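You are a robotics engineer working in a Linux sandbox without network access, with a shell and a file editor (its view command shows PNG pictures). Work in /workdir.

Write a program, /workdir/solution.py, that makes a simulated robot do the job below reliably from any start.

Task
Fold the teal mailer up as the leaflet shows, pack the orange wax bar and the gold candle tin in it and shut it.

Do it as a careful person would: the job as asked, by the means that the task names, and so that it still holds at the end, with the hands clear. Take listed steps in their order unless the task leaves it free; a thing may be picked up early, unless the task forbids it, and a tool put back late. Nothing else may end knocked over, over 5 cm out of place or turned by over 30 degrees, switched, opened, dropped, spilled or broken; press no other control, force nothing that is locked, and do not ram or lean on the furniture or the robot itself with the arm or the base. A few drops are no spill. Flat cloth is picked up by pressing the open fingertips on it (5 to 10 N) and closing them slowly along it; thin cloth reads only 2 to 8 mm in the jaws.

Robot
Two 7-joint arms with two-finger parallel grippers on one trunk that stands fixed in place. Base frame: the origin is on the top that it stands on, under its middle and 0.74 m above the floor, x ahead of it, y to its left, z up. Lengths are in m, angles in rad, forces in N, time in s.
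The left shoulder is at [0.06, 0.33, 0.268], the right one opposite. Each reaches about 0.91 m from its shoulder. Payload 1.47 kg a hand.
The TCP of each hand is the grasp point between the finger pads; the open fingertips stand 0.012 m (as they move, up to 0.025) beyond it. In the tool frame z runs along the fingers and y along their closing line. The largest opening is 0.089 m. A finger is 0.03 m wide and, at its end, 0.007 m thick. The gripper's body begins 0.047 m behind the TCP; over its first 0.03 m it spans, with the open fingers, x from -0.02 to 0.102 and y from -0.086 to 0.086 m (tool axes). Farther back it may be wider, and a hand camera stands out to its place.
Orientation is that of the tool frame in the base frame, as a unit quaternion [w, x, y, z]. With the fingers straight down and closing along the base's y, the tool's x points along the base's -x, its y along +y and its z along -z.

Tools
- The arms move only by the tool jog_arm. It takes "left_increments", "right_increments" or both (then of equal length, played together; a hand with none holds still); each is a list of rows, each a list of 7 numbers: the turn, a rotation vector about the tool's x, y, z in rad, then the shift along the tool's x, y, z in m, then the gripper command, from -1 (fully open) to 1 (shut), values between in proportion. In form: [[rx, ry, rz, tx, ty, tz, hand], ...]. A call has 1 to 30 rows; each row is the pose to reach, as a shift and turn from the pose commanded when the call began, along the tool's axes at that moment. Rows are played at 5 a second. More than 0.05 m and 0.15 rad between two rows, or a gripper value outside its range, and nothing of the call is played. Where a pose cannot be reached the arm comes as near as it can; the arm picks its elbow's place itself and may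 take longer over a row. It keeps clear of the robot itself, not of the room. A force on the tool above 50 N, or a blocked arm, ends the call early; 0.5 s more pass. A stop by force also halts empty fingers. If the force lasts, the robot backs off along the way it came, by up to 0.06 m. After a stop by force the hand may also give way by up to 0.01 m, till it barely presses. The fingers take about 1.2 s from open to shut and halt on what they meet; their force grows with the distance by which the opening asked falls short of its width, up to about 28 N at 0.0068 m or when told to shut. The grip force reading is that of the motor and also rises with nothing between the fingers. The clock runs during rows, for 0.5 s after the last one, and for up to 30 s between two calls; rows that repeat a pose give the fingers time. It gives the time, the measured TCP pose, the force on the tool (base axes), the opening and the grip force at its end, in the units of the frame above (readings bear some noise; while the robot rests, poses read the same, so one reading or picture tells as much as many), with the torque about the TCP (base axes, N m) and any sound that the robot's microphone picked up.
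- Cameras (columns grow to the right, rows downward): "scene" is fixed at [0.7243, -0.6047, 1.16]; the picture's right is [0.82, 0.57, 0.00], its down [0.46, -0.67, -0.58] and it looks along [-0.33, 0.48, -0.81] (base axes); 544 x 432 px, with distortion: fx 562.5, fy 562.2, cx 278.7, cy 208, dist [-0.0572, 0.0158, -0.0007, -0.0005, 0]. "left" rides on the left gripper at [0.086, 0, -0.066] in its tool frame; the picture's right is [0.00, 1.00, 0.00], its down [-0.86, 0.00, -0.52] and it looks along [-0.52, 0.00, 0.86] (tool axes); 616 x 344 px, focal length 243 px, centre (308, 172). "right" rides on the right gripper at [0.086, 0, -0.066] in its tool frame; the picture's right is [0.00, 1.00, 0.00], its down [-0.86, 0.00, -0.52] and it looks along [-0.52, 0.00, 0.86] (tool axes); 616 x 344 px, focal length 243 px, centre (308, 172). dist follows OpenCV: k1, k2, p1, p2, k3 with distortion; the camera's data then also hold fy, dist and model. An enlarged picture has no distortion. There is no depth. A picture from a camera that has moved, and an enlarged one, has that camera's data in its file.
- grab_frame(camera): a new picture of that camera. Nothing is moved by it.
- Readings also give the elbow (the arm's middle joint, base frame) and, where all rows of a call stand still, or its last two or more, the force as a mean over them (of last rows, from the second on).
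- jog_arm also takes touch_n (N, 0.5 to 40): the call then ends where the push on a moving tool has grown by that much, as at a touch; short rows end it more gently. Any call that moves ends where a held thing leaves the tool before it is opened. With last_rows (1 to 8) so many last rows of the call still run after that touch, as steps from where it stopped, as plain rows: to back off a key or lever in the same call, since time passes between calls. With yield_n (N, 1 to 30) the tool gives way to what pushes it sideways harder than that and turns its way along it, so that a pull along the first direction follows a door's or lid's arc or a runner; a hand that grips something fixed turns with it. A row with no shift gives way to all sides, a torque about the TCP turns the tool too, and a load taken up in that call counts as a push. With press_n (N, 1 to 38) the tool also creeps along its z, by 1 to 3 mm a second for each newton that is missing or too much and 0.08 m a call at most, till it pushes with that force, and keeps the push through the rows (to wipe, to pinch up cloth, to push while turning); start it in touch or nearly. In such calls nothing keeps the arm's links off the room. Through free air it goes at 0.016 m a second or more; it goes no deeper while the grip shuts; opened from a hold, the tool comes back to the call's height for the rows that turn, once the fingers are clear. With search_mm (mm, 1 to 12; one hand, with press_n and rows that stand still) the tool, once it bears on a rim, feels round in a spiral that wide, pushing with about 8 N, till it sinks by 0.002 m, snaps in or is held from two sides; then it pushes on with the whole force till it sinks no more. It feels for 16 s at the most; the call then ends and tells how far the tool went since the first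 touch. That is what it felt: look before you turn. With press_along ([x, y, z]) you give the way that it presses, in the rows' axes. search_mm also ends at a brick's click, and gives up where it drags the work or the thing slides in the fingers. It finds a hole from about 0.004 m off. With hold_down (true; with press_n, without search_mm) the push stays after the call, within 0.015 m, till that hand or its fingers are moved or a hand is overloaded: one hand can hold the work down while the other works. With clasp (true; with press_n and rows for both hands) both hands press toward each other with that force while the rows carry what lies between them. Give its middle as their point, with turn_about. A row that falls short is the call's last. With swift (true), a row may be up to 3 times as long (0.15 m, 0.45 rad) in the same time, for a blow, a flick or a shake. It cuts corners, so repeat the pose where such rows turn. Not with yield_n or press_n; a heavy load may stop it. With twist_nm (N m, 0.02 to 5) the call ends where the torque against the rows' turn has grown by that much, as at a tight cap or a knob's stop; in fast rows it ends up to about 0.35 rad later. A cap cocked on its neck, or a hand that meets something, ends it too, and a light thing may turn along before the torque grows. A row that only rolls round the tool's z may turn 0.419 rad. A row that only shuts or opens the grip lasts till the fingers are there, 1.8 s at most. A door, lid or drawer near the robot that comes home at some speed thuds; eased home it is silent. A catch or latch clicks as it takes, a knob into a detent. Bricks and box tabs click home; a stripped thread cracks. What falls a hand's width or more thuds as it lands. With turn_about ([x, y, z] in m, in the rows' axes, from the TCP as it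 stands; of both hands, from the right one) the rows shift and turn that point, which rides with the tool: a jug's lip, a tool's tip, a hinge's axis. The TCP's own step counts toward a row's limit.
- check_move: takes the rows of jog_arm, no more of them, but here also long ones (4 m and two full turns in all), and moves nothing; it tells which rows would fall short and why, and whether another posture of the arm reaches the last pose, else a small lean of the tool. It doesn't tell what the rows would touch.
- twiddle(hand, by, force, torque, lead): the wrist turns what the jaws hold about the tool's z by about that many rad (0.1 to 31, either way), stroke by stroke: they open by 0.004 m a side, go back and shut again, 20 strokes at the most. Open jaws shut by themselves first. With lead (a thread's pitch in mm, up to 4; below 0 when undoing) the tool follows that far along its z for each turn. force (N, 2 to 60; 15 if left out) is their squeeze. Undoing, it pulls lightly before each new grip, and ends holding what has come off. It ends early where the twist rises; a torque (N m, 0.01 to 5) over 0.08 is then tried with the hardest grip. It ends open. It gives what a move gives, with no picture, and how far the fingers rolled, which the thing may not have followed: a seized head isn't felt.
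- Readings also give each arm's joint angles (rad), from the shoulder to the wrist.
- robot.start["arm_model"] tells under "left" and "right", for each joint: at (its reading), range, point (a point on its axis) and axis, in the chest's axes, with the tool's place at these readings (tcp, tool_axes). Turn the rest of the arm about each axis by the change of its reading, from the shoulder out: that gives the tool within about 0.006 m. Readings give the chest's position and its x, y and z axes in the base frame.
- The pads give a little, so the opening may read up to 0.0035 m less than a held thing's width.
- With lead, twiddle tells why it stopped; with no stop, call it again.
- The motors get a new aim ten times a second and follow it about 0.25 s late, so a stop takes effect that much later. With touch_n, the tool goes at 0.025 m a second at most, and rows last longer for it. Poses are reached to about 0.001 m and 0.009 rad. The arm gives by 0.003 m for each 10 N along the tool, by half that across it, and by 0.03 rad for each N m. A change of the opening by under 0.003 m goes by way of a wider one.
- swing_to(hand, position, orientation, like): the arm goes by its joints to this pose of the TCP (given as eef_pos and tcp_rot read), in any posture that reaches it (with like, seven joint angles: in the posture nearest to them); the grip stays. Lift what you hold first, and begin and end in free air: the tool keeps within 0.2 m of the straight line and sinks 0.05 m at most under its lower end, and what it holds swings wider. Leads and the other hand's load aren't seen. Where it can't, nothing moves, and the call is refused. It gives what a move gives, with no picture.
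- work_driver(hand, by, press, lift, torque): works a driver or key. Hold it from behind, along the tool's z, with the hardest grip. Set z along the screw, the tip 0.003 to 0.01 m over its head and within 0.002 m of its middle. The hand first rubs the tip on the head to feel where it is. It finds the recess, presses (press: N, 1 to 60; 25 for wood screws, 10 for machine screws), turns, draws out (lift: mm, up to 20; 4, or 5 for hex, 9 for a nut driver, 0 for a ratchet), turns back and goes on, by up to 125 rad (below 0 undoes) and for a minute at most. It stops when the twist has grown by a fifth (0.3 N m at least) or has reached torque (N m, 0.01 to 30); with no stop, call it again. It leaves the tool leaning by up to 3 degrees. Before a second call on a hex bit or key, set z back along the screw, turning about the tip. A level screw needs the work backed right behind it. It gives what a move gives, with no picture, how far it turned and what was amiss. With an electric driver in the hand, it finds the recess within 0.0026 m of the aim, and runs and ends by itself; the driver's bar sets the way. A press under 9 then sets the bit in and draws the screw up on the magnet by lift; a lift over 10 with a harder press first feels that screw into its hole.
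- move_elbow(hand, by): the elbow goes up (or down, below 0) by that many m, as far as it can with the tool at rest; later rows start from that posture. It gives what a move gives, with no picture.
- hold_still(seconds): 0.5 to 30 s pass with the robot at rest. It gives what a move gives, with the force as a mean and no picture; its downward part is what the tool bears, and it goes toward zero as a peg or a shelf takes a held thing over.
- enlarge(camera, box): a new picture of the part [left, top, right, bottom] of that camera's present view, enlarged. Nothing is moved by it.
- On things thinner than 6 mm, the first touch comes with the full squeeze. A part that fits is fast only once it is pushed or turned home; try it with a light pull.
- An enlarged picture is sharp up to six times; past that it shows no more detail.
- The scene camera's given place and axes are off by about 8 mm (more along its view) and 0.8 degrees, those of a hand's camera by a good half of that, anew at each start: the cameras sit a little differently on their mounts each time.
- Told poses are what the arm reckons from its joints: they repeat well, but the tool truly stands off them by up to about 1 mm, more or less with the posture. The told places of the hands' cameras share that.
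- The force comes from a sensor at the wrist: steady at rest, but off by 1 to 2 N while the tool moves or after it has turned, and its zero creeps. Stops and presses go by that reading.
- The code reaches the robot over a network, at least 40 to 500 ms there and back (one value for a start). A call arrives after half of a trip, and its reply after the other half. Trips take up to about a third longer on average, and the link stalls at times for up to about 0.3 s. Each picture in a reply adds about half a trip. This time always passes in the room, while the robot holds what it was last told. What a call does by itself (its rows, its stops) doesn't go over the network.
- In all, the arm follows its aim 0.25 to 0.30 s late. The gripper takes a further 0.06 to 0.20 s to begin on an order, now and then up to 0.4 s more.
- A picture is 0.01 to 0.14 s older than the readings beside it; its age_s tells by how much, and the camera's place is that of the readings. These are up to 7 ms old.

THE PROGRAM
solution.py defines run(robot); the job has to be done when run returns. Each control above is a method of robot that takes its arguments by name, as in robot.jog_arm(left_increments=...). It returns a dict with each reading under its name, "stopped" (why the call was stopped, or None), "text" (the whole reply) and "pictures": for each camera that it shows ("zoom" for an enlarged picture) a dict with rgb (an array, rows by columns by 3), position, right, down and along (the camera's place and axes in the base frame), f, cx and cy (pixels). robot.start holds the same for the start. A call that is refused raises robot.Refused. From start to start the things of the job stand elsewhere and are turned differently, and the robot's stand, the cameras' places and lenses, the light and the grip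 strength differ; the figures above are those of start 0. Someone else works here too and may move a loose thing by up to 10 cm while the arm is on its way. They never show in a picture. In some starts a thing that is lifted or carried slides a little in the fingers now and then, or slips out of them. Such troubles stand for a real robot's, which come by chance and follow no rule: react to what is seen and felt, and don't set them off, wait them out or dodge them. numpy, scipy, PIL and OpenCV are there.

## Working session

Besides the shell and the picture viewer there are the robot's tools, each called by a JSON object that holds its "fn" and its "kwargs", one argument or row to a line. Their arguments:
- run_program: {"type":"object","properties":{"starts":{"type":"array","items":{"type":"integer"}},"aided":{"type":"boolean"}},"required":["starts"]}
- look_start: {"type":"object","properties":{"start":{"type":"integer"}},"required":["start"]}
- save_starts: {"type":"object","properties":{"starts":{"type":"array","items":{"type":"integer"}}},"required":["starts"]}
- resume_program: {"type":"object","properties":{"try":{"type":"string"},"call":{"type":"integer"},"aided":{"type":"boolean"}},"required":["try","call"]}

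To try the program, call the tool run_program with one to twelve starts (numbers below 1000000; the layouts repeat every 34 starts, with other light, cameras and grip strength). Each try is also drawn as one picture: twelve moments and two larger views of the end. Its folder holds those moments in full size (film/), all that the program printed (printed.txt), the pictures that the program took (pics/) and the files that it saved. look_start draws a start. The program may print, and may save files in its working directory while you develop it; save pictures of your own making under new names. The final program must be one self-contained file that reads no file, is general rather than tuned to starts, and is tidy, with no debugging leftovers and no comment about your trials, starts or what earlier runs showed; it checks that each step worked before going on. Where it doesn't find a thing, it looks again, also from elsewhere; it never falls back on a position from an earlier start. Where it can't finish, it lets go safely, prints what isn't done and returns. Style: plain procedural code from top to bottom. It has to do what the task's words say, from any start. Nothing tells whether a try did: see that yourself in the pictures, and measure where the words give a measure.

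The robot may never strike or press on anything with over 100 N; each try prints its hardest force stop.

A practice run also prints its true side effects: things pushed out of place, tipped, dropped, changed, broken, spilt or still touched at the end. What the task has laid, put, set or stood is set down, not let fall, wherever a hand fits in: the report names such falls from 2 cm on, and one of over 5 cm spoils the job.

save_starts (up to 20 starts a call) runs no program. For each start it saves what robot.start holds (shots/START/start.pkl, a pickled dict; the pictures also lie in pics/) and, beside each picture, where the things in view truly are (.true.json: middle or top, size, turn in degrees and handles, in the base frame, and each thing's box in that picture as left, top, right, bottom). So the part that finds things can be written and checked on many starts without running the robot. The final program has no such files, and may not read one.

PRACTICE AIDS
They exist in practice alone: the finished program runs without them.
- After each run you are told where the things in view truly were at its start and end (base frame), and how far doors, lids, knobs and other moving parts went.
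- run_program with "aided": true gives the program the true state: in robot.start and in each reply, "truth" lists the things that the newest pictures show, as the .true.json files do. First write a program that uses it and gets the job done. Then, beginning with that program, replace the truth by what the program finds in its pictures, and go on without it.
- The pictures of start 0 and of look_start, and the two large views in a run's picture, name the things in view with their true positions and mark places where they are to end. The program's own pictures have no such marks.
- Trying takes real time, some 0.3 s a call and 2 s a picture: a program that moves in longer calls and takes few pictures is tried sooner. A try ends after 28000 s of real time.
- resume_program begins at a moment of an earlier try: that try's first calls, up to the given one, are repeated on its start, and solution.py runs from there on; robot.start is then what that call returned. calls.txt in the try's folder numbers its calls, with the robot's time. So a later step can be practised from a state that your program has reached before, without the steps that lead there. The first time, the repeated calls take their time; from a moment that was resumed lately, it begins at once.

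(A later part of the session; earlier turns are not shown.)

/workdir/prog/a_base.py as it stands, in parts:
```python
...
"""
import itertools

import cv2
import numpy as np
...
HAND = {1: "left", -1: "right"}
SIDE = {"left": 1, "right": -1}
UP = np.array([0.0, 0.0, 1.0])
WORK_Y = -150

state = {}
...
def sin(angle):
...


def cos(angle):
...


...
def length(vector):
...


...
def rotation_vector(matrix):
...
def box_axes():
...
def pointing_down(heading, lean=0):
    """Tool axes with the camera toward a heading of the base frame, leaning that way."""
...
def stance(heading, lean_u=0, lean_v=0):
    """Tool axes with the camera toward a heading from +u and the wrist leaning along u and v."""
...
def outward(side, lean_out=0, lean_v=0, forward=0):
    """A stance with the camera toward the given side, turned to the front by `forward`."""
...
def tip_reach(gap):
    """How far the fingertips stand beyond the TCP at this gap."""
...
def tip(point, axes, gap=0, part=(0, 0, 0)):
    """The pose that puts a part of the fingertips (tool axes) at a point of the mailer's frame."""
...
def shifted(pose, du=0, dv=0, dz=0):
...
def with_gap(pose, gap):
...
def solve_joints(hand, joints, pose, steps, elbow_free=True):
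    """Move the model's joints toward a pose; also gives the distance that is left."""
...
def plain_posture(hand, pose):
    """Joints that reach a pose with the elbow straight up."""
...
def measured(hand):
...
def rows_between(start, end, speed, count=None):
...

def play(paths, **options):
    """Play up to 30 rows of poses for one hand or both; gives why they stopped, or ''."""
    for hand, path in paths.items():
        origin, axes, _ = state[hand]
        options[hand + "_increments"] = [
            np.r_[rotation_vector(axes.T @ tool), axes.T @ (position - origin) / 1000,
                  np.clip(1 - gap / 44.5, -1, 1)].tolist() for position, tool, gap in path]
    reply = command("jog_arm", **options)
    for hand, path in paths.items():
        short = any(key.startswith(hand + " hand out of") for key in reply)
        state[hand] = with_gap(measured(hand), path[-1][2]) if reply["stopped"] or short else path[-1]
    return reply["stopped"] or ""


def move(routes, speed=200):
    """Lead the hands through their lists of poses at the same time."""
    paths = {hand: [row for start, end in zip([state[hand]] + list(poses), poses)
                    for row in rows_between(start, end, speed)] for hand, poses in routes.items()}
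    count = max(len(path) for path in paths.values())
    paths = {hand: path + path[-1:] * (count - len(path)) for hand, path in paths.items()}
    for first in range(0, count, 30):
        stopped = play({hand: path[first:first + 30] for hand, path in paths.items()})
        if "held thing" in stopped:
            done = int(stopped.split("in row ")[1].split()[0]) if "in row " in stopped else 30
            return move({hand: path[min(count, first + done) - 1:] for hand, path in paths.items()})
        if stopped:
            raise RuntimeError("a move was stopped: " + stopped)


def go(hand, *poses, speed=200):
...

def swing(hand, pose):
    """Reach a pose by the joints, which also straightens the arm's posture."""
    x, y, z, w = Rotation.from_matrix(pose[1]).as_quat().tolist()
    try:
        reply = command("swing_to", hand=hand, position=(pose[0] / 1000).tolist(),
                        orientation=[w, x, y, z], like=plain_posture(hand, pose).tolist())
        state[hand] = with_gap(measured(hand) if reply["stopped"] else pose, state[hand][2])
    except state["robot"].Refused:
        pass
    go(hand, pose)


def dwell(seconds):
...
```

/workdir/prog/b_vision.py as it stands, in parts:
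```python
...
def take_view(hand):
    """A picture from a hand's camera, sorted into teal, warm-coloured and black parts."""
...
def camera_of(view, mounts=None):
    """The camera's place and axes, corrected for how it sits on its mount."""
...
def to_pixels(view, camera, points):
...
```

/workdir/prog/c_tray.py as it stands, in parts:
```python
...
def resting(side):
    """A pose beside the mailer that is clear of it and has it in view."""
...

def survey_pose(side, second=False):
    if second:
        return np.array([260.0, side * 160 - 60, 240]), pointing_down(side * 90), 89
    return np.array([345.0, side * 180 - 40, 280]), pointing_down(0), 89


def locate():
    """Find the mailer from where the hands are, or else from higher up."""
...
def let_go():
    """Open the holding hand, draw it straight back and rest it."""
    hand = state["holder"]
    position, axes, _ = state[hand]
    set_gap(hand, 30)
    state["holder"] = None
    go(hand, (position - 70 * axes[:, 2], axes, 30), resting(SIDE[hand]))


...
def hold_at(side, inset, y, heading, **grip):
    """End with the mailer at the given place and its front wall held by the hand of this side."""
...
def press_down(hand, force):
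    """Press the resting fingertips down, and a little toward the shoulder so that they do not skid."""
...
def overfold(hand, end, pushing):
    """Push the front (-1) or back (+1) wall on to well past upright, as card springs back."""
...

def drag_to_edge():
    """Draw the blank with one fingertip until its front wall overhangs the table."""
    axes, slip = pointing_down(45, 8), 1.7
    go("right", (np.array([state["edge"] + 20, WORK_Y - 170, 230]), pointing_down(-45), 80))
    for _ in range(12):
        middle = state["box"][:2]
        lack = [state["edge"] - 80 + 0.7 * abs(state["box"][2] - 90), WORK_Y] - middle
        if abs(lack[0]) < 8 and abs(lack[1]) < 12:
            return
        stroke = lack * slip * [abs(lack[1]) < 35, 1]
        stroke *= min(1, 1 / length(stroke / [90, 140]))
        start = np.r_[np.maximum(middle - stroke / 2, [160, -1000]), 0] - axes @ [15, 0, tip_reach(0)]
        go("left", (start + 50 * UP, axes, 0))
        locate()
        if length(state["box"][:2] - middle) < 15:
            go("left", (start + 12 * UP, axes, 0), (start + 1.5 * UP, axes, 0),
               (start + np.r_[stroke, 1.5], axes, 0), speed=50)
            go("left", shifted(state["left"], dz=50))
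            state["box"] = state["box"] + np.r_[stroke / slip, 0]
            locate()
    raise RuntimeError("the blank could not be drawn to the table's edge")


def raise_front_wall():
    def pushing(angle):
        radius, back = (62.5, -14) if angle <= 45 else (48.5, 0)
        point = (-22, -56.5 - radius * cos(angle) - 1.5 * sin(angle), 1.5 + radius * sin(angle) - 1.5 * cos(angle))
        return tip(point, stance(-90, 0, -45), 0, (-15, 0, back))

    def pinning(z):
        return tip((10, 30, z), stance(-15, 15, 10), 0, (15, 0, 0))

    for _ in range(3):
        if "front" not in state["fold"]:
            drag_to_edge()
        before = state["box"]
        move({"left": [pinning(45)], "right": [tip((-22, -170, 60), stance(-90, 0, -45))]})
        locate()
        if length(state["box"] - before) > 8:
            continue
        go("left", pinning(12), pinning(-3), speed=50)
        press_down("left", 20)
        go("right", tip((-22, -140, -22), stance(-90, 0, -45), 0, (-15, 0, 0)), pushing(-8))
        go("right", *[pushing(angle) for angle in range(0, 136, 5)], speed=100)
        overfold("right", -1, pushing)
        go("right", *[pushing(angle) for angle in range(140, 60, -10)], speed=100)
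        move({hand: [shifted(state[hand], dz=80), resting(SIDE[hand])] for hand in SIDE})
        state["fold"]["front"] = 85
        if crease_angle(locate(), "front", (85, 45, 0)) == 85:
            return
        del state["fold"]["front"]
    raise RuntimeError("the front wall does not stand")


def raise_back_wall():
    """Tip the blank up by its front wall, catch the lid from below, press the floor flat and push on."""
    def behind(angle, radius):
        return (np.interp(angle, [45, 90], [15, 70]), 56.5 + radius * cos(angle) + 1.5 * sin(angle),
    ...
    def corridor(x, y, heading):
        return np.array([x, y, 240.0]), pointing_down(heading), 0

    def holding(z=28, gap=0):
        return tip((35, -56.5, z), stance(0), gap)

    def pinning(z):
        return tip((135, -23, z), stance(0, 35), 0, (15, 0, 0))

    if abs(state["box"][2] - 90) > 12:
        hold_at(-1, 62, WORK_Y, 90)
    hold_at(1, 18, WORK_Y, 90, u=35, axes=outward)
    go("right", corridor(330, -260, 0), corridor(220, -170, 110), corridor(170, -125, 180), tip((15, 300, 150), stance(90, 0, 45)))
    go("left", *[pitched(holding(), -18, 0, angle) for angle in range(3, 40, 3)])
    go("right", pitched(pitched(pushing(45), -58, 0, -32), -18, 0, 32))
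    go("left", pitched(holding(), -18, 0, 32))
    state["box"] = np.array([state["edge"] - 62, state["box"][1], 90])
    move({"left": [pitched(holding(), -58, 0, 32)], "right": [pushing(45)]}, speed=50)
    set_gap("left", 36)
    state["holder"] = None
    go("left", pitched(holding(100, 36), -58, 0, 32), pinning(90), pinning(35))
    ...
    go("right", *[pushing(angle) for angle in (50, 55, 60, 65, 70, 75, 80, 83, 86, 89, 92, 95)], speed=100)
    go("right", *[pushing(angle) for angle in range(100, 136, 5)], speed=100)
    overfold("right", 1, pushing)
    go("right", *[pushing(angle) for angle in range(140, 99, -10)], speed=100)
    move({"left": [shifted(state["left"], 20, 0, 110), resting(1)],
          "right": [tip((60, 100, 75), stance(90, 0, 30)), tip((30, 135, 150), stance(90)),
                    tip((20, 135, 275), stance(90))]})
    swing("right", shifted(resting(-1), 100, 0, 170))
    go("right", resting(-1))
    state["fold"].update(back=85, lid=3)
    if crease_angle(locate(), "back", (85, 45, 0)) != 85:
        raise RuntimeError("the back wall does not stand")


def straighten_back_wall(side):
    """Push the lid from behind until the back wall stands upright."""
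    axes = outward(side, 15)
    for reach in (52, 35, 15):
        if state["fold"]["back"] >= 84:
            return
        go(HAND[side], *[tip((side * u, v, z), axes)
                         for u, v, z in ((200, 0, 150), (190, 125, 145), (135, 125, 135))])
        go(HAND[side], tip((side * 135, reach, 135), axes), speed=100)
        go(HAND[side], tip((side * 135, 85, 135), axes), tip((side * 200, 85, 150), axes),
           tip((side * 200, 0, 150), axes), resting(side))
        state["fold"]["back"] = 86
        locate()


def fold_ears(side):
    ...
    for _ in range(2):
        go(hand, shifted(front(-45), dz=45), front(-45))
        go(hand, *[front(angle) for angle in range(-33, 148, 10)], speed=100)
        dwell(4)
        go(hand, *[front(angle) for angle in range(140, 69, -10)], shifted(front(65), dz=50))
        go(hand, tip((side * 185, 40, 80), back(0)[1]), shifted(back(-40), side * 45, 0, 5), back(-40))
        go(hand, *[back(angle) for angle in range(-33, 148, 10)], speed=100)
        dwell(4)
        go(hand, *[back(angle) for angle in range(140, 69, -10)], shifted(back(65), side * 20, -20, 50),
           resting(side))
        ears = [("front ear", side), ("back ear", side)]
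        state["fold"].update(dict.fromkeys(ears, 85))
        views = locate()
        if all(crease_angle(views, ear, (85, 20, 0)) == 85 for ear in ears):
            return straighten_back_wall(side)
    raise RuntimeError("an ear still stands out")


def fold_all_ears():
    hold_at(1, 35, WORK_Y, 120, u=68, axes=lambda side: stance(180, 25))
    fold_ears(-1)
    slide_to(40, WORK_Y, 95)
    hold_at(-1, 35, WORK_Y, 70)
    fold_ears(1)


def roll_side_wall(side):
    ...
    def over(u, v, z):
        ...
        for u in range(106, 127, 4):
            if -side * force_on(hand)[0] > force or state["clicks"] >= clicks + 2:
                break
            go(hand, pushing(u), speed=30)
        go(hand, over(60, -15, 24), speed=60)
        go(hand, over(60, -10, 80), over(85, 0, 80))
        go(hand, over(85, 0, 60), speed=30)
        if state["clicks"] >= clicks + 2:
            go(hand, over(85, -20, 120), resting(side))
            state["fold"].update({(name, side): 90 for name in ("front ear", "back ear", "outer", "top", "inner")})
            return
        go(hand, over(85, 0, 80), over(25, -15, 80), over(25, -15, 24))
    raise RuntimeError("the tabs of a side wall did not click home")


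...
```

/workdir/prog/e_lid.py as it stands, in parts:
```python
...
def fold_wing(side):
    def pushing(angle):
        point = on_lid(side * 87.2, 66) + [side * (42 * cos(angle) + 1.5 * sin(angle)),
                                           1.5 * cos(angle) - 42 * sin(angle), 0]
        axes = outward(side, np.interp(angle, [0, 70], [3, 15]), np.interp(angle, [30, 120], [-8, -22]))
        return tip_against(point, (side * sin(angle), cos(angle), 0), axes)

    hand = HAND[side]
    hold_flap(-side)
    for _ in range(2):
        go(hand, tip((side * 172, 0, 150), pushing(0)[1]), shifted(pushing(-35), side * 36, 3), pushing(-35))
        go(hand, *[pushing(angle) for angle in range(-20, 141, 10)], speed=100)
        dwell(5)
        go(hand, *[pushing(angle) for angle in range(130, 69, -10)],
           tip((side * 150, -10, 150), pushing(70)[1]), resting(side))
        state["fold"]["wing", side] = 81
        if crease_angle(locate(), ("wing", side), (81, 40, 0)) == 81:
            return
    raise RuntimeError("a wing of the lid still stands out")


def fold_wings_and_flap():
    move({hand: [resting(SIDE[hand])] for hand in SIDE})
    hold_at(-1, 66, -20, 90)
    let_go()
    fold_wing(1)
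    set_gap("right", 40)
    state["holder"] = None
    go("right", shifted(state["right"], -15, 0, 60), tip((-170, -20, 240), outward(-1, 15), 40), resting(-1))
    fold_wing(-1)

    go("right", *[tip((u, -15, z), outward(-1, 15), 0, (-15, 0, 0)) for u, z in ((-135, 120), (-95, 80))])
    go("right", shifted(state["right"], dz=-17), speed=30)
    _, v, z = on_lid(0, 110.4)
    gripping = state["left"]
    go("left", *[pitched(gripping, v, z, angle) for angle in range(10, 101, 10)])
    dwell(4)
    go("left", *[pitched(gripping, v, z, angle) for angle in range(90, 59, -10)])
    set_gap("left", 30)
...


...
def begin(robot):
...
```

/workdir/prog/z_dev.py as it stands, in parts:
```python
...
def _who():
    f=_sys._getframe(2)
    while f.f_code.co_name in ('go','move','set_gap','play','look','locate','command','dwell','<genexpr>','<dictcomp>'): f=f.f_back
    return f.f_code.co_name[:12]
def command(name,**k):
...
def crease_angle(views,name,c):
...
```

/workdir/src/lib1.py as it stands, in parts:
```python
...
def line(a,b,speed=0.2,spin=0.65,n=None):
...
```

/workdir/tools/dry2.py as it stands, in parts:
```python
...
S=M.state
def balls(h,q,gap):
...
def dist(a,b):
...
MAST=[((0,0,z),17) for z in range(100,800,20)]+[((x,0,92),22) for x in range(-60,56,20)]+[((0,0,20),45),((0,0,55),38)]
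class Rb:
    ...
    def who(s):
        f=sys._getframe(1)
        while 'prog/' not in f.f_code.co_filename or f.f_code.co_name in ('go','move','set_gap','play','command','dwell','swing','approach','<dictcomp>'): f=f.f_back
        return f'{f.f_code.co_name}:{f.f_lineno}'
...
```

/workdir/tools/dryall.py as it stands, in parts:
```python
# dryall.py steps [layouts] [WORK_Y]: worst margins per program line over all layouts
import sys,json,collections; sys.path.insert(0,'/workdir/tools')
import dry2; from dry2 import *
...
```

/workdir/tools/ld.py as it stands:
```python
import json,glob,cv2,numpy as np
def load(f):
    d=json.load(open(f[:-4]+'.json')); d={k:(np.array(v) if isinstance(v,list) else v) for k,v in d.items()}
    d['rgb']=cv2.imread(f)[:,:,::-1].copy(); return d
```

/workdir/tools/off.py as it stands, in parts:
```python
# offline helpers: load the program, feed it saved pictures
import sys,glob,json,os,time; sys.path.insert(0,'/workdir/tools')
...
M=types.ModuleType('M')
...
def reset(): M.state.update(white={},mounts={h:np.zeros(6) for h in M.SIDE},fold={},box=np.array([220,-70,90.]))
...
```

```bash
cd /workdir && cp -r prog /tmp/prog_v1 && cat > tools/ed.py <<'P'
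import glob
def rep(a,b,n=1):
    hits=[f for f in sorted(glob.glob('/workdir/prog/*.py')) if a in open(f).read()]
    c=sum(open(f).read().count(a) for f in hits)
    assert c==n or (n==0 and c),(c,a)
    for f in hits: s=open(f).read(); open(f,'w').write(s.replace(a,b))
def fn(name,text):
    import re
    for f in sorted(glob.glob('/workdir/prog/[a-y]*.py')):
        s=open(f).read(); m=re.search(r'^def '+name+r'\(.*?(?=^\n\n|\Z)',s,re.S|re.M)
        if m: open(f,'w').write(s[:m.start()]+(text.strip('\n')+'\n' if text else '')+s[m.end()+(0 if text else 2):]); return
    assert 0,name
P
python - <<'P'
import sys; sys.path.insert(0,'/workdir/tools')
from ed import *
rep('import itertools\n','import itertools\nimport re\n')
rep('WORK_Y = -150','WORK_Y = -135')
fn('play','''
def play(paths, **options):
    """Play up to 30 rows of poses for one hand or both; gives the number of rows that were played."""
    for hand, path in paths.items():
        origin, axes, _ = state[hand]
        options[hand + "_increments"] = [
            np.r_[rotation_vector(axes.T @ tool), axes.T @ (position - origin) / 1000,
                  np.clip(1 - gap / 44.5, -1, 1)].tolist() for position, tool, gap in path]
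    reply = command("jog_arm", **options)
    why = reply["stopped"] or " ".join(reply[key] for key in reply if "out of reach" in key)
    played = int((re.findall(r"row (\\d+)", why) or [len(path)])[0])
    for hand, path in paths.items():
        state[hand] = with_gap(measured(hand), path[played - 1][2]) if why else path[-1]
    if "its limit" in why or "blocked" in why or any(
            length(state[hand][0] - path[played - 1][0]) > 45 and "short by" in why for hand, path in paths.items()):
        raise RuntimeError("a move ended early: " + why)
    return played
''')
fn('move','''
def move(routes, speed=200):
    """Lead the hands through their lists of poses at the same time."""
    while all(routes.values()):
        paths = {hand: [row for start, end in zip([state[hand]] + list(poses), poses)
                        for row in rows_between(start, end, speed)] for hand, poses in routes.items()}
        count = max(len(path) for path in paths.values())
        paths = {hand: path + path[-1:] * (count - len(path)) for hand, path in paths.items()}
        played = play({hand: path[:30] for hand, path in paths.items()})
        routes = {hand: path[played:] for hand, path in paths.items()}
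''')
fn('swing','''
def swing(hand, pose):
    """Reach a pose by the joints, which also straightens the arm's posture."""
    x, y, z, w = Rotation.from_matrix(pose[1]).as_quat().tolist()
    try:
        command("swing_to", hand=hand, position=(pose[0] / 1000).tolist(),
                orientation=[w, x, y, z], like=plain_posture(hand, pose).tolist())
        state[hand] = with_gap(measured(hand), state[hand][2])
    except state["robot"].Refused:
        pass
    go(hand, pose)
''')
P
grep -h -o '"name": "swing_to".\{0,900\}' runs/043_start3/log.jsonl | cut -c1-700
```

```text
"name": "swing_to", "args": {"hand": "right", "position": [0.345, -0.22, 0.28], "orientation": [0.0, 1.0, 0.0, 0.0], "like": [0.36819080417379435, -0.5975099228324438, 0.0, 2.4280710413412625, -8.316943614464251e-05, 1.3109820333227846, 0.3682670161599942]}, "r": {"stopped": null, "text": "time_s: 4.2\nleft_eef_pos: [0.3889, 0.3468, 0.2982]\nleft_tcp_rot: [0.0, 0.0, 1.0, 0.0]\nleft_force: [-0.4, -0.2, -0.3]\nleft_torque: [0.04, -0.05, 0.0]\nleft_finger_gap: 0.0888\nleft_gripper_force: 0.1\nleft_joint angles: [-0.869, -0.661, 0.614, 2.3, 0.367, 1.417, 2.721]\nleft_elbow: [-0.0112, 0.199, 0.5261]\nright_eef_pos: [0.3446, -0.2199, 0.2795]\nright_tcp_rot: [0.0, 1.0, -0.002, 0.0]\nright_force: [-
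"name": "swing_to", "args": {"hand": "left", "position": [0.345, 0.14, 0.28], "orientation": [0.0, 1.0, 0.0, 0.0], "like": [0.5885060347507507, -0.4618401987231229, 0.0, 2.332152571706018, 7.537938356744634e-05, 1.2712594330087126, 0.5884814023551932]}, "r": {"stopped": null, "text": "time_s: 8.7\nleft_eef_pos: [0.3448, 0.1401, 0.2803]\nleft_tcp_rot: [-0.001, 1.0, -0.003, 0.0]\nleft_force: [-0.2, 0.7, 0.2]\nleft_torque: [-0.1, -0.03, 0.0]\nleft_finger_gap: 0.0888\nleft_gripper_force: 0.1\nleft_joint angles: [0.56, -0.463, 0.024, 2.332, 0.01, 1.272, 0.574]\nleft_elbow: [-0.012, 0.373, 0.554]\nright_eef_pos: [0.3448, -0.2199, 0.2797]\nright_tcp_rot: [0.0, 1.0, -0.001, 0.0]\nright_force: [-0.5,
```

```bash
cd /workdir && python - <<'P'
import sys; sys.path.insert(0,'/workdir/tools')
from ed import *
fn('swing','''
def swing(hand, pose):
    """Reach a pose by the joints, which also straightens the arm's posture."""
    x, y, z, w = Rotation.from_matrix(pose[1]).as_quat().tolist()
    try:
        arrived = not command("swing_to", hand=hand, position=(pose[0] / 1000).tolist(),
                              orientation=[w, x, y, z], like=plain_posture(hand, pose).tolist())["stopped"]
    except state["robot"].Refused:
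        arrived = False
    state[hand] = with_gap(pose if arrived else measured(hand), state[hand][2])
    if not arrived or state[hand][2] != pose[2]:
        go(hand, pose)
''')
rep('''def survey_pose(''','''def rest(routes):
    """Lead hands along their routes to their resting poses; an arm that has got twisted is set straight."""
    move({hand: [*route, resting(SIDE[hand])] for hand, route in routes.items()})
    for hand in routes:
        if abs(state["reading"][hand + "_joint angles"][2]) > 0.25:
            swing(hand, resting(SIDE[hand]))


def survey_pose(''')
rep('go(hand, (position - 70 * axes[:, 2], axes, 30), resting(SIDE[hand]))','rest({hand: [(position - 70 * axes[:, 2], axes, 30)]})')
fn('drag_to_edge','''
def drag_to_edge():
    """Stroke the blank with the fingertips until its front wall overhangs the table; it follows in part."""
    axes, follows = pointing_down(20), 0.43
    for _ in range(14):
        middle = state["box"][:2]
        lack = [state["edge"] - 80 + 0.7 * abs(state["box"][2] - 90), WORK_Y] - middle
        if abs(lack[0]) < 8 and abs(lack[1]) < 12:
            return
        stroke = lack / follows * [abs(lack[1]) < 40, 1]
        stroke *= min(1, 1 / length(stroke / [105, 170]))
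        start = np.r_[np.maximum(middle - 0.3 * stroke, [150, -1000]), 0] + UP * tip_reach(0)
        go("left", (start + 50 * UP, axes, 0), (start + 10 * UP, axes, 0))
        go("left", (start, axes, 0), (start + np.r_[stroke, 0], axes, 0), (start + np.r_[stroke, 7], axes, 0),
           speed=40)
        go("left", shifted(state["left"], dz=90))
        state["box"] = state["box"] + np.r_[stroke * follows, 0]
        locate()
    raise RuntimeError("the blank could not be drawn to the table's edge")
''')
fn('raise_front_wall','''
def raise_front_wall():
    """Pin the floor with the left hand and sweep the overhanging front wall up with the right."""
    def slanting():
        return pointing_down(np.clip(state["box"][2] - 90, -20, 10), 45)

    def pushing(angle):
        radius, back = (62.5, -14) if angle <= 45 else (48.5, 0)
        point = (-24, -56.5 - radius * cos(angle) - 1.5 * sin(angle), 1.5 + radius * sin(angle) - 1.5 * cos(angle))
        return tip(point, slanting(), 0, (-15, np.clip(30 * (slanting().T @ box_axes())[1, 1], -7, 7), back))

    def pinning(z):
        return tip((10, 30, z), stance(min(0, 45 - state["box"][2]), 18, 10), 0, (15, 0, 0))

    swing("right", (np.array([state["edge"] + 40, WORK_Y - 170, 230]), pointing_down(-45), 89))
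    for _ in range(4):
        drag_to_edge()
        before = state["box"]
        move({"left": [pinning(45)], "right": [tip((-24, -160, 60), slanting())]})
        locate()
        if length(state["box"] - before) < 8:
            go("left", pinning(12), pinning(-3), speed=50)
            press_down("left", 20)
            go("right", tip((-24, -142, -22), slanting(), 0, (-15, 0, 0)), pushing(-8))
            go("right", *[pushing(angle) for angle in range(0, 136, 5)], speed=100)
            overfold("right", -1, pushing)
            go("right", *[pushing(angle) for angle in range(140, 60, -10)], speed=100)
            state["fold"]["front"] = 85
        rest({hand: [shifted(state[hand], dz=80)] for hand in SIDE})
        if "front" in state["fold"] and crease_angle(locate(), "front", (85, 45, 0)) == 85:
            return
        state["fold"].clear()
    raise RuntimeError("the front wall does not stand")
''')
rep('''    if abs(state["box"][2] - 90) > 12:
        hold_at(-1, 62, WORK_Y, 90)''','''    if state["box"][2] > 96:
        hold_at(-1, 40, WORK_Y, 90)''')
rep('''    go("right", corridor(330, -260, 0), corridor(220, -170, 110), corridor(170, -125, 180), tip((15, 300, 150), stance(90, 0, 45)))''',
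'''    go("right", corridor(290, -280, -20), corridor(195, -190, 70), corridor(170, -135, 180),
       tip((15, 300, 150), stance(90, 0, 45)))''')
rep('''    go("right", resting(-1))
    state["fold"].update(back=85''','''    rest({hand: [] for hand in SIDE})
    state["fold"].update(back=85''')
rep('''        go(HAND[side], tip((side * 135, 85, 135), axes), tip((side * 200, 85, 150), axes),
           tip((side * 200, 0, 150), axes), resting(side))''','''        rest({HAND[side]: [tip((side * u, v, z), axes) for u, v, z in ((135, 85, 135), (200, 85, 150), (200, 0, 150))]})''')
rep('''        go(hand, *[back(angle) for angle in range(140, 69, -10)], shifted(back(65), side * 20, -20, 50),
           resting(side))''','''        rest({hand: [back(angle) for angle in range(140, 69, -10)] + [shifted(back(65), side * 20, -20, 50)]})''')
rep('hold_at(-1, 35, WORK_Y, 70)','hold_at(-1, 35, WORK_Y + 25, 70)')
rep('go(hand, over(85, -20, 120), resting(side))','rest({hand: [over(85, -20, 120)]})')
rep('''        go(hand, *[pushing(angle) for angle in range(130, 69, -10)],
           tip((side * 150, -10, 150), pushing(70)[1]), resting(side))''','''        rest({hand: [pushing(angle) for angle in range(130, 69, -10)] + [tip((side * 150, -10, 150), pushing(70)[1])]})''')
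rep('''    move({hand: [resting(SIDE[hand])] for hand in SIDE})
    hold_at''','''    rest({hand: [] for hand in SIDE})
    hold_at''')
rep('''go("right", shifted(state["right"], -15, 0, 60), tip((-170, -20, 240), outward(-1, 15), 40), resting(-1))''','''rest({"right": [shifted(state["right"], -15, 0, 60), tip((-170, -20, 240), outward(-1, 15), 40)]})''')
P
sed -i "s/'swing','approach',/'swing','approach','rest',/" tools/dry2.py; sed -i "s/('go','move','set_gap','play','look'/('go','move','rest','swing','set_gap','play','look'/" prog/z_dev.py; python tools/dryall.py 0123467
```

```text
raise_front_wall:191 r.own 13/30:10
slide_to:79 l.J6 13/30:8
fold_wing:33 l.wall 13/30:-53 19/30:-53 11/30:-53 14/35:-22 29/35:-22 33/35:-22 23/40:-10 26/40:-19
fold_wing:34 l.wall 13/30:-37 19/30:-37 11/30:-37 14/35:-7 29/35:-7 33/35:-7 26/40:-6
fold_wing:36 l.wall 13/30:-17 19/30:-17 11/30:-17
hold_flap:12 l.wall 13/30:-40 19/30:-40 11/30:-40 14/35:-19 29/35:-19 33/35:-19 1/40:0 23/40:-16 5/40:0
hold_flap:14 l.wall 13/30:-28 19/30:-27 11/30:-28 14/35:-9 29/35:-9 33/35:-9 23/40:-5
hold_flap:15 l.wall 13/30:-17 19/30:-17 11/30:-17
fold_wings_and_flap:57 l.wall 13/30:-10 19/30:-10 11/30:-10
raise_front_wall:184 l.J7 19/30:-1 11/30:-2 14/35:12
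raise_back_wall:234 r.J4 14/35:14 29/35:13 33/35:14 26/40:14 5/40:14
survey:128swing l.wall 29/35:-15 33/35:-48
```

```bash
cd /workdir && python tools/dry2.py 300,182,-130,60 0123467 67; python - <<'P'
import sys,pickle; sys.path.insert(0,'/workdir/tools')
from dry2 import *
o=[]
for n in range(34):
    rb=Rb(pickle.load(open(f'/workdir/shots/{n}/start.pkl','rb'))); M.begin(rb); h,a,_=balls('left',rb.q['left'],89); o.append(f"{n}:{max(p[1]+r for p,r in h+a):.0f}")
print(*o)
import json
for f in sorted(glob.glob('/workdir/runs/*/log.jsonl')):
    m=0
    for l in open(f):
        r=json.loads(l)['r']
        if 'left_joint angles' in r:
            h,a,_=balls('left',np.array(r['left_joint angles']),89); y=max(p[1]+q for p,q in h+a); m=max(m,y)
            if r['stopped'] and 'blocked' in r['stopped']: print(f[14:26],'blocked',round(y),r['left_elbow'],r['left_joint angles'])
    if m>490: print(f[14:26],round(m))
P
```

```text
edge 300.0 yaw 60.0
   raise_front_wall:191  l[-0.2 0.3 1.  2. -0.1 1.1 1.5] r[-0.2 -1.2 -0.  3.  0.2 1.4 1.5] {'r.own': 10}
   slide_to:79  l[ 1.2 0.2 0.1 2.5 1.6 -0.1 -1.4] r[ 0.4 -0.2 -0.2 2.3 0.1 1.1 0.8] {'l.J6': 8}
   fold_wings_and_flap:44  l[ 0.6 -0.2 0.1 2.4 0.3 1.  1.8] r[ 0.1 -0.5 -0.2 2.6 0.1 1.1 1.2] 
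   let_go:64  l[ 0.6 -0.2 0.1 2.4 0.3 1.  1.8] 
   let_go:66  l[ 0.6 -0.2 0.1 2.4 0.3 1.  1.8] 
   hold_front:49  r[ 0.3 -0.5 0.1 2.9 0.4 0.7 1.6] 
   hold_front:51  r[ 0.4 -0.2 0.  2.9 0.6 0.4 1.4] 
   hold_front:52  r[ 0.4 -0.2 0.  2.9 0.6 0.4 1.4] 
   slide_to:79  l[ 0.5 -0.5 -0.  2.7 0.2 1.  1.6] r[ 0.6 -0.1 0.2 2.8 0.7 0.3 1.7] 
   let_go:64  r[ 0.6 -0.1 0.2 2.8 0.7 0.3 1.7] 
   let_go:66  r[ 0.4 -0.5 -0.  2.7 0.2 1.1 1.5] 
   hold_flap:12  r[ 0.5 -1.1 0.4 2.7 0.5 1.3 2.2] 
   hold_flap:14  r[ 0.5 -1.  0.5 2.8 0.7 1.1 2.2] 
   hold_flap:15  r[ 0.5 -1.  0.5 2.8 0.7 1.1 2.2] 
   fold_wing:33  l[ 0.7 -0.7 0.4 2.8 0.5 1.1 2.4] {'l.wall': -53}
   fold_wing:34  l[ 0.7 -0.4 0.1 2.7 0.6 1.  2. ] {'l.wall': -37}
   fold_wing:36  l[ 0.5 -0.5 -0.  2.7 0.2 1.  1.6] {'l.wall': -17}
   fold_wings_and_flap:48  r[ 0.5 -1.  0.5 2.8 0.7 1.1 2.2] 
   fold_wings_and_flap:50  r[ 0.4 -0.5 -0.  2.7 0.2 1.1 1.5] 
   hold_flap:12  l[ 0.6 -0.9 0.4 2.6 0.5 1.2 2.3] {'l.wall': -40}
   hold_flap:14  l[ 0.7 -0.8 0.5 2.7 0.6 1.  2.3] {'l.wall': -28}
   hold_flap:15  l[ 0.7 -0.8 0.5 2.7 0.6 1.  2.3] {'l.wall': -17}
   fold_wing:33  r[ 0.6 -0.9 0.4 2.9 0.5 1.2 2.2] 
   fold_wing:34  r[ 0.5 -0.5 0.1 2.7 0.6 1.1 1.9] 
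   fold_wing:36  r[ 0.4 -0.5 -0.  2.7 0.2 1.1 1.5] 
   fold_wings_and_flap:53  r[ 0.6 -0.6 0.2 3.  0.5 0.6 1.9] 
   fold_wings_and_flap:54  r[ 0.6 -0.5 0.2 3.  0.6 0.5 1.8] 
   fold_wings_and_flap:57  l[0.4 0.7 0.1 2. 0.9 2. 2. ] {'l.wall': -10}
   fold_wings_and_flap:59  l[0.5 0.1 0.1 2.3 0.8 1.6 2. ] 
   fold_wings_and_flap:60  l[0.5 0.1 0.1 2.3 0.8 1.6 2. ] 
   fold_wings_and_flap:62  l[ 0.6 -0.5 0.3 2.3 0.3 1.2 2.4] 
   shut_lid:79  l[ 0.7 -0.6 0.6 2.6 0.2 0.9 2.6] 
   shut_lid:80  l[0.6 0.1 0.3 2.4 0.4 0.9 2.1] 
   shut_lid:82  r[ 0.7 -0.5 0.2 2.9 0.7 0.6 1.9] 
   shut_lid:83  l[0.6 0.1 0.3 2.4 0.4 0.9 2.1] 
   shut_lid:84  l[ 0.4 -0.5 0.1 2.6 0.3 1.  1.6] 
   shut_lid:85  r[ 0.7 -0.4 0.2 2.9 0.8 0.4 1.8] 
   shut_lid:87  r[ 0.4 -0.5 -0.  2.7 0.2 1.1 1.5] 
   time 360
0:463 1:479 2:460 3:434 4:374 5:421 6:459 7:383 8:438 9:466 10:477 11:478 12:429 13:469 14:469 15:477 16:501 17:452 18:373 19:432 20:472 21:503 22:466 23:473 24:477 25:474 26:473 27:477 28:447 29:530 30:465 31:491 32:475 33:540
007_start5/l blocked 477 [-0.0409, 0.3721, 0.545] [0.457, -0.553, 0.133, 2.758, 0.627, 0.792, 0.246]
037_start5/l blocked 495 [0.0401, 0.413, 0.553] [1.241, -0.463, -0.159, 2.676, -0.175, 1.248, 0.119]
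037_start5/l 495
```

```bash
cd /workdir && python - <<'P'
import sys,pickle; sys.path.insert(0,'/workdir/tools')
from dry2 import *
rb=Rb(pickle.load(open(f'/workdir/shots/13/start.pkl','rb'))); M.begin(rb)
print(np.round(np.array(S['model']['left']['point'])*1000))
for box in ((234,-20,90),(234,-60,90),(334,-20,90),(270,-135,90)):
  S['box']=np.array(box,float); print(box)
  for nm,pose in (('rest',M.resting(1)),('wing',M.tip((160,90,130),M.outward(1,3,-8))),('flap',M.tip((55,60,255),M.outward(1,15))),('survey',M.survey_pose(1,True))):
    o=[]
    for j3 in (-0.3,0,0.3,0.6,0.9,1.2):
        q=M.plain_posture('left',pose); q[2]=j3; q[0]-=j3; q=M.solve_joints('left',q,pose,20,False)[0]; h,a,own=balls('left',q,0)
        o.append(f"{j3}: J1 {q[0]:.1f} J2 {q[1]:.1f} w{max(p[1]+r for p,r in h+a):.0f} m{dist(h+a,MAST):.0f} |")
    print('  ',nm,*o)
P
python - <<'P'
import cv2,numpy as np,glob
I=[cv2.resize(cv2.imread(glob.glob(f'/workdir/shots/{n}/pics/*scene.png')[0]),(408,324)) for n in (5,7,13,19,21,25,28,8,18)]
cv2.imwrite('/workdir/view/a.png',np.vstack([np.hstack(I[k:k+3]) for k in (0,3,6)]))
P
```

```text
[[ 60. 330.   0.]
 [ 60. 330.   0.]
 [-36. 374. 274.]
 [ 11. 358. 292.]
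 [340. 238. 278.]
 [340. 238. 278.]
 [412. 212. 181.]]
(234, -20, 90)
   rest -0.3: J1 0.8 J2 -0.5 w517 m274 | 0: J1 0.5 J2 -0.5 w480 m226 | 0.3: J1 0.2 J2 -0.5 w440 m180 | 0.6: J1 -0.2 J2 -0.6 w389 m127 | 0.9: J1 -0.5 J2 -0.8 w302 m49 | 1.2: J1 -1.0 J2 -1.5 w255 m-45 |
   wing -0.3: J1 1.3 J2 -1.0 w618 m145 | 0: J1 1.0 J2 -0.9 w587 m145 | 0.3: J1 0.7 J2 -1.0 w545 m145 | 0.6: J1 0.4 J2 -1.1 w480 m145 | 0.9: J1 -0.2 J2 -1.6 w326 m99 | 1.2: J1 -0.3 J2 -2.0 w274 m61 |
   flap -0.3: J1 1.5 J2 -0.8 w586 m116 | 0: J1 1.1 J2 -0.8 w567 m116 | 0.3: J1 0.7 J2 -0.8 w530 m116 | 0.6: J1 0.2 J2 -1.0 w453 m113 | 0.9: J1 -0.4 J2 -1.6 w256 m17 | 1.2: J1 0.3 J2 -0.7 w392 m8 |
   survey -0.3: J1 1.2 J2 -0.6 w544 m211 | 0: J1 0.9 J2 -0.6 w513 m198 | 0.3: J1 0.5 J2 -0.6 w476 m177 | 0.6: J1 0.1 J2 -0.7 w421 m144 | 0.9: J1 -0.5 J2 -1.2 w272 m48 | 1.2: J1 -0.9 J2 -1.7 w207 m-51 |
(234, -60, 90)
   rest -0.3: J1 0.9 J2 -0.4 w501 m259 | 0: J1 0.6 J2 -0.4 w472 m221 | 0.3: J1 0.3 J2 -0.4 w441 m183 | 0.6: J1 -0.0 J2 -0.5 w402 m140 | 0.9: J1 -0.4 J2 -0.7 w335 m79 | 1.2: J1 -0.9 J2 -1.3 w215 m-22 |
   wing -0.3: J1 1.4 J2 -0.8 w576 m116 | 0: J1 1.1 J2 -0.7 w553 m116 | 0.3: J1 0.8 J2 -0.8 w523 m116 | 0.6: J1 0.5 J2 -0.9 w480 m116 | 0.9: J1 0.0 J2 -1.2 w392 m102 | 1.2: J1 -0.2 J2 -1.7 w302 m48 |
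   flap -0.3: J1 1.5 J2 -0.7 w546 m107 | 0: J1 1.2 J2 -0.6 w533 m107 | 0.3: J1 0.8 J2 -0.7 w509 m107 | 0.6: J1 0.4 J2 -0.8 w464 m96 | 0.9: J1 -0.2 J2 -1.3 w340 m39 | 1.2: J1 -0.6 J2 -1.7 w185 m-34 |
   survey -0.3: J1 1.2 J2 -0.6 w544 m211 | 0: J1 0.9 J2 -0.6 w513 m198 | 0.3: J1 0.5 J2 -0.6 w476 m177 | 0.6: J1 0.1 J2 -0.7 w421 m144 | 0.9: J1 -0.5 J2 -1.2 w272 m48 | 1.2: J1 -0.9 J2 -1.7 w207 m-51 |
(334, -20, 90)
   rest -0.3: J1 0.7 J2 -0.2 w451 m214 | 0: J1 0.4 J2 -0.2 w438 m198 | 0.3: J1 0.1 J2 -0.2 w425 m182 | 0.6: J1 -0.3 J2 -0.2 w410 m163 | 0.9: J1 -0.6 J2 -0.2 w385 m134 | 1.2: J1 -0.9 J2 -0.5 w321 m64 |
   wing -0.3: J1 1.0 J2 -0.6 w541 m215 | 0: J1 0.7 J2 -0.6 w505 m215 | 0.3: J1 0.4 J2 -0.6 w465 m205 | 0.6: J1 0.1 J2 -0.7 w413 m168 | 0.9: J1 -0.3 J2 -0.9 w326 m107 | 1.2: J1 -0.7 J2 -1.5 w241 m5 |
   flap -0.3: J1 1.2 J2 -0.6 w540 m212 | 0: J1 0.8 J2 -0.6 w509 m203 | 0.3: J1 0.5 J2 -0.6 w471 m179 | 0.6: J1 0.1 J2 -0.7 w413 m147 | 0.9: J1 -0.8 J2 -1.4 w180 m-12 | 1.2: J1 -0.5 J2 -1.1 w254 m9 |
   survey -0.3: J1 1.2 J2 -0.6 w544 m211 | 0: J1 0.9 J2 -0.6 w513 m198 | 0.3: J1 0.5 J2 -0.6 w476 m177 | 0.6: J1 0.1 J2 -0.7 w421 m144 | 0.9: J1 -0.5 J2 -1.2 w272 m48 | 1.2: J1 -0.9 J2 -1.7 w207 m-51 |
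(270, -135, 90)
   rest -0.3: J1 1.0 J2 -0.1 w434 m198 | 0: J1 0.7 J2 -0.1 w424 m184 | 0.3: J1 0.4 J2 -0.1 w414 m170 | 0.6: J1 0.1 J2 -0.2 w403 m153 | 0.9: J1 -0.2 J2 -0.2 w384 m129 | 1.2: J1 -0.6 J2 -0.4 w334 m70 |
   wing -0.3: J1 1.4 J2 -0.4 w477 m113 | 0: J1 1.1 J2 -0.4 w463 m113 | 0.3: J1 0.8 J2 -0.4 w448 m113 | 0.6: J1 0.5 J2 -0.4 w429 m113 | 0.9: J1 0.1 J2 -0.6 w396 m93 | 1.2: J1 -0.6 J2 -1.7 w200 m-22 |
   flap -0.3: J1 1.5 J2 -0.4 w461 m128 | 0: J1 1.2 J2 -0.3 w452 m120 | 0.3: J1 0.8 J2 -0.4 w441 m112 | 0.6: J1 0.5 J2 -0.4 w425 m96 | 0.9: J1 0.1 J2 -0.6 w389 m65 | 1.2: J1 -0.5 J2 -1.2 w236 m-28 |
   survey -0.3: J1 1.2 J2 -0.6 w544 m211 | 0: J1 0.9 J2 -0.6 w513 m198 | 0.3: J1 0.5 J2 -0.6 w476 m177 | 0.6: J1 0.1 J2 -0.7 w421 m144 | 0.9: J1 -0.5 J2 -1.2 w272 m48 | 1.2: J1 -0.9 J2 -1.7 w207 m-51 |
```

View /workdir/view/a.png

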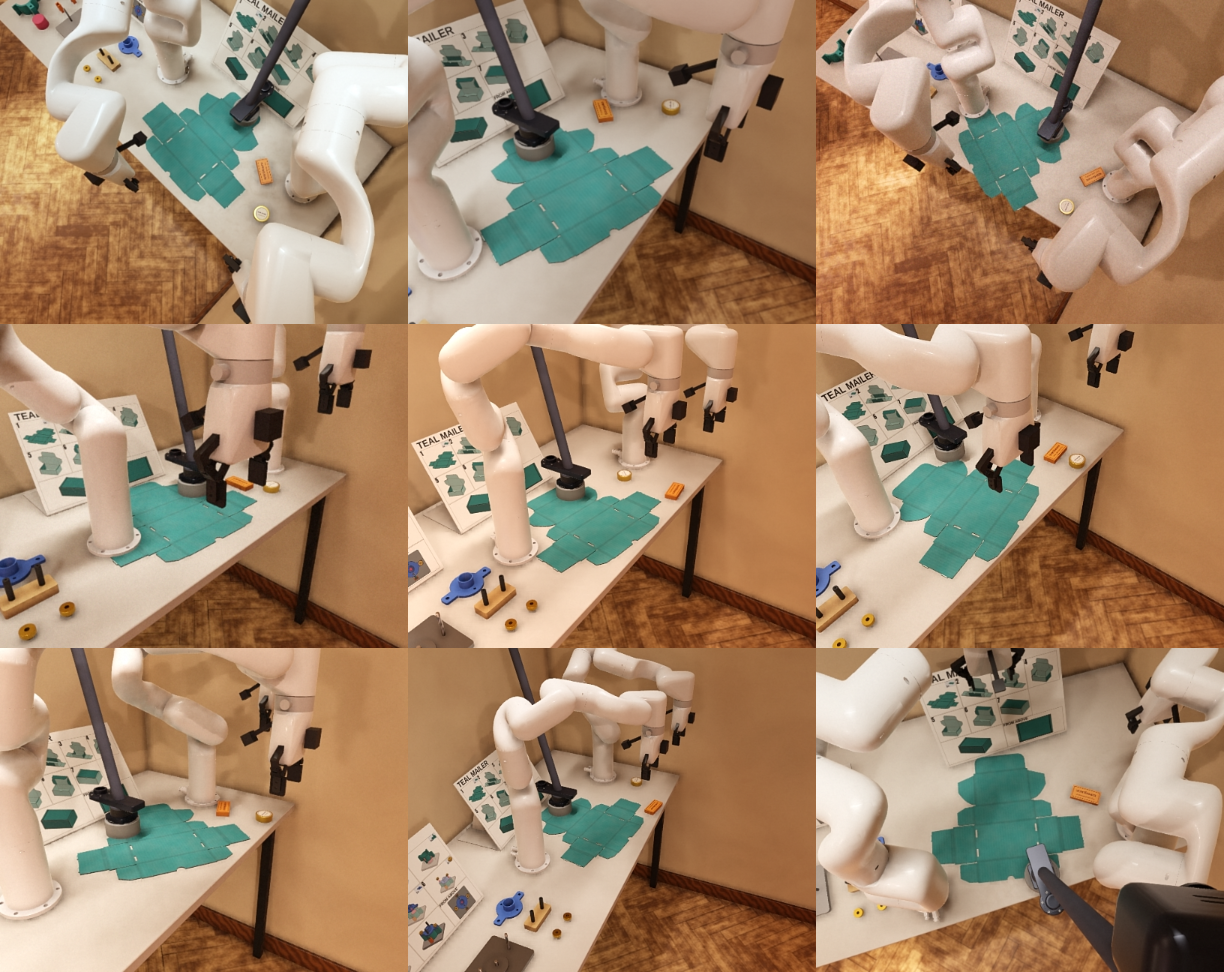

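```bash
cd /workdir && python - <<'P'
import sys,pickle; sys.path.insert(0,'/workdir/tools')
from off import *
rows=[]
for n in range(34):
    st=pickle.load(open(f'/workdir/shots/{n}/start.pkl','rb')); reset(); M.command=lambda *a,**k:{'pictures':st['pictures']}; v=M.take_view('left')
    xs,ys=np.arange(900,1200,12.),np.arange(300,900,0.6)
    g=np.array([(x,y,-740) for x in xs for y in ys]); p=M.to_pixels(v,M.camera_of(v),g).reshape(len(xs),len(ys),2).astype(np.float32)
    im=cv2.remap(v['rgb'][:,:,::-1],p[...,0],p[...,1],cv2.INTER_LINEAR); cv2.putText(im,str(n),(2,18),0,0.6,(255,255,255),2)
    for y in range(400,900,100): cv2.line(im,(int((y-300)/.6),0),(int((y-300)/.6),8),(255,255,0),1)
    if n==0:
        for y in range(400,900,100): cv2.putText(im,str(y),(int((y-300)/.6),20),0,0.5,(255,255,0),1)
    rows.append(im)
cv2.imwrite('/workdir/view/a.png',np.vstack(rows))
P
```

```text
(no output)
```

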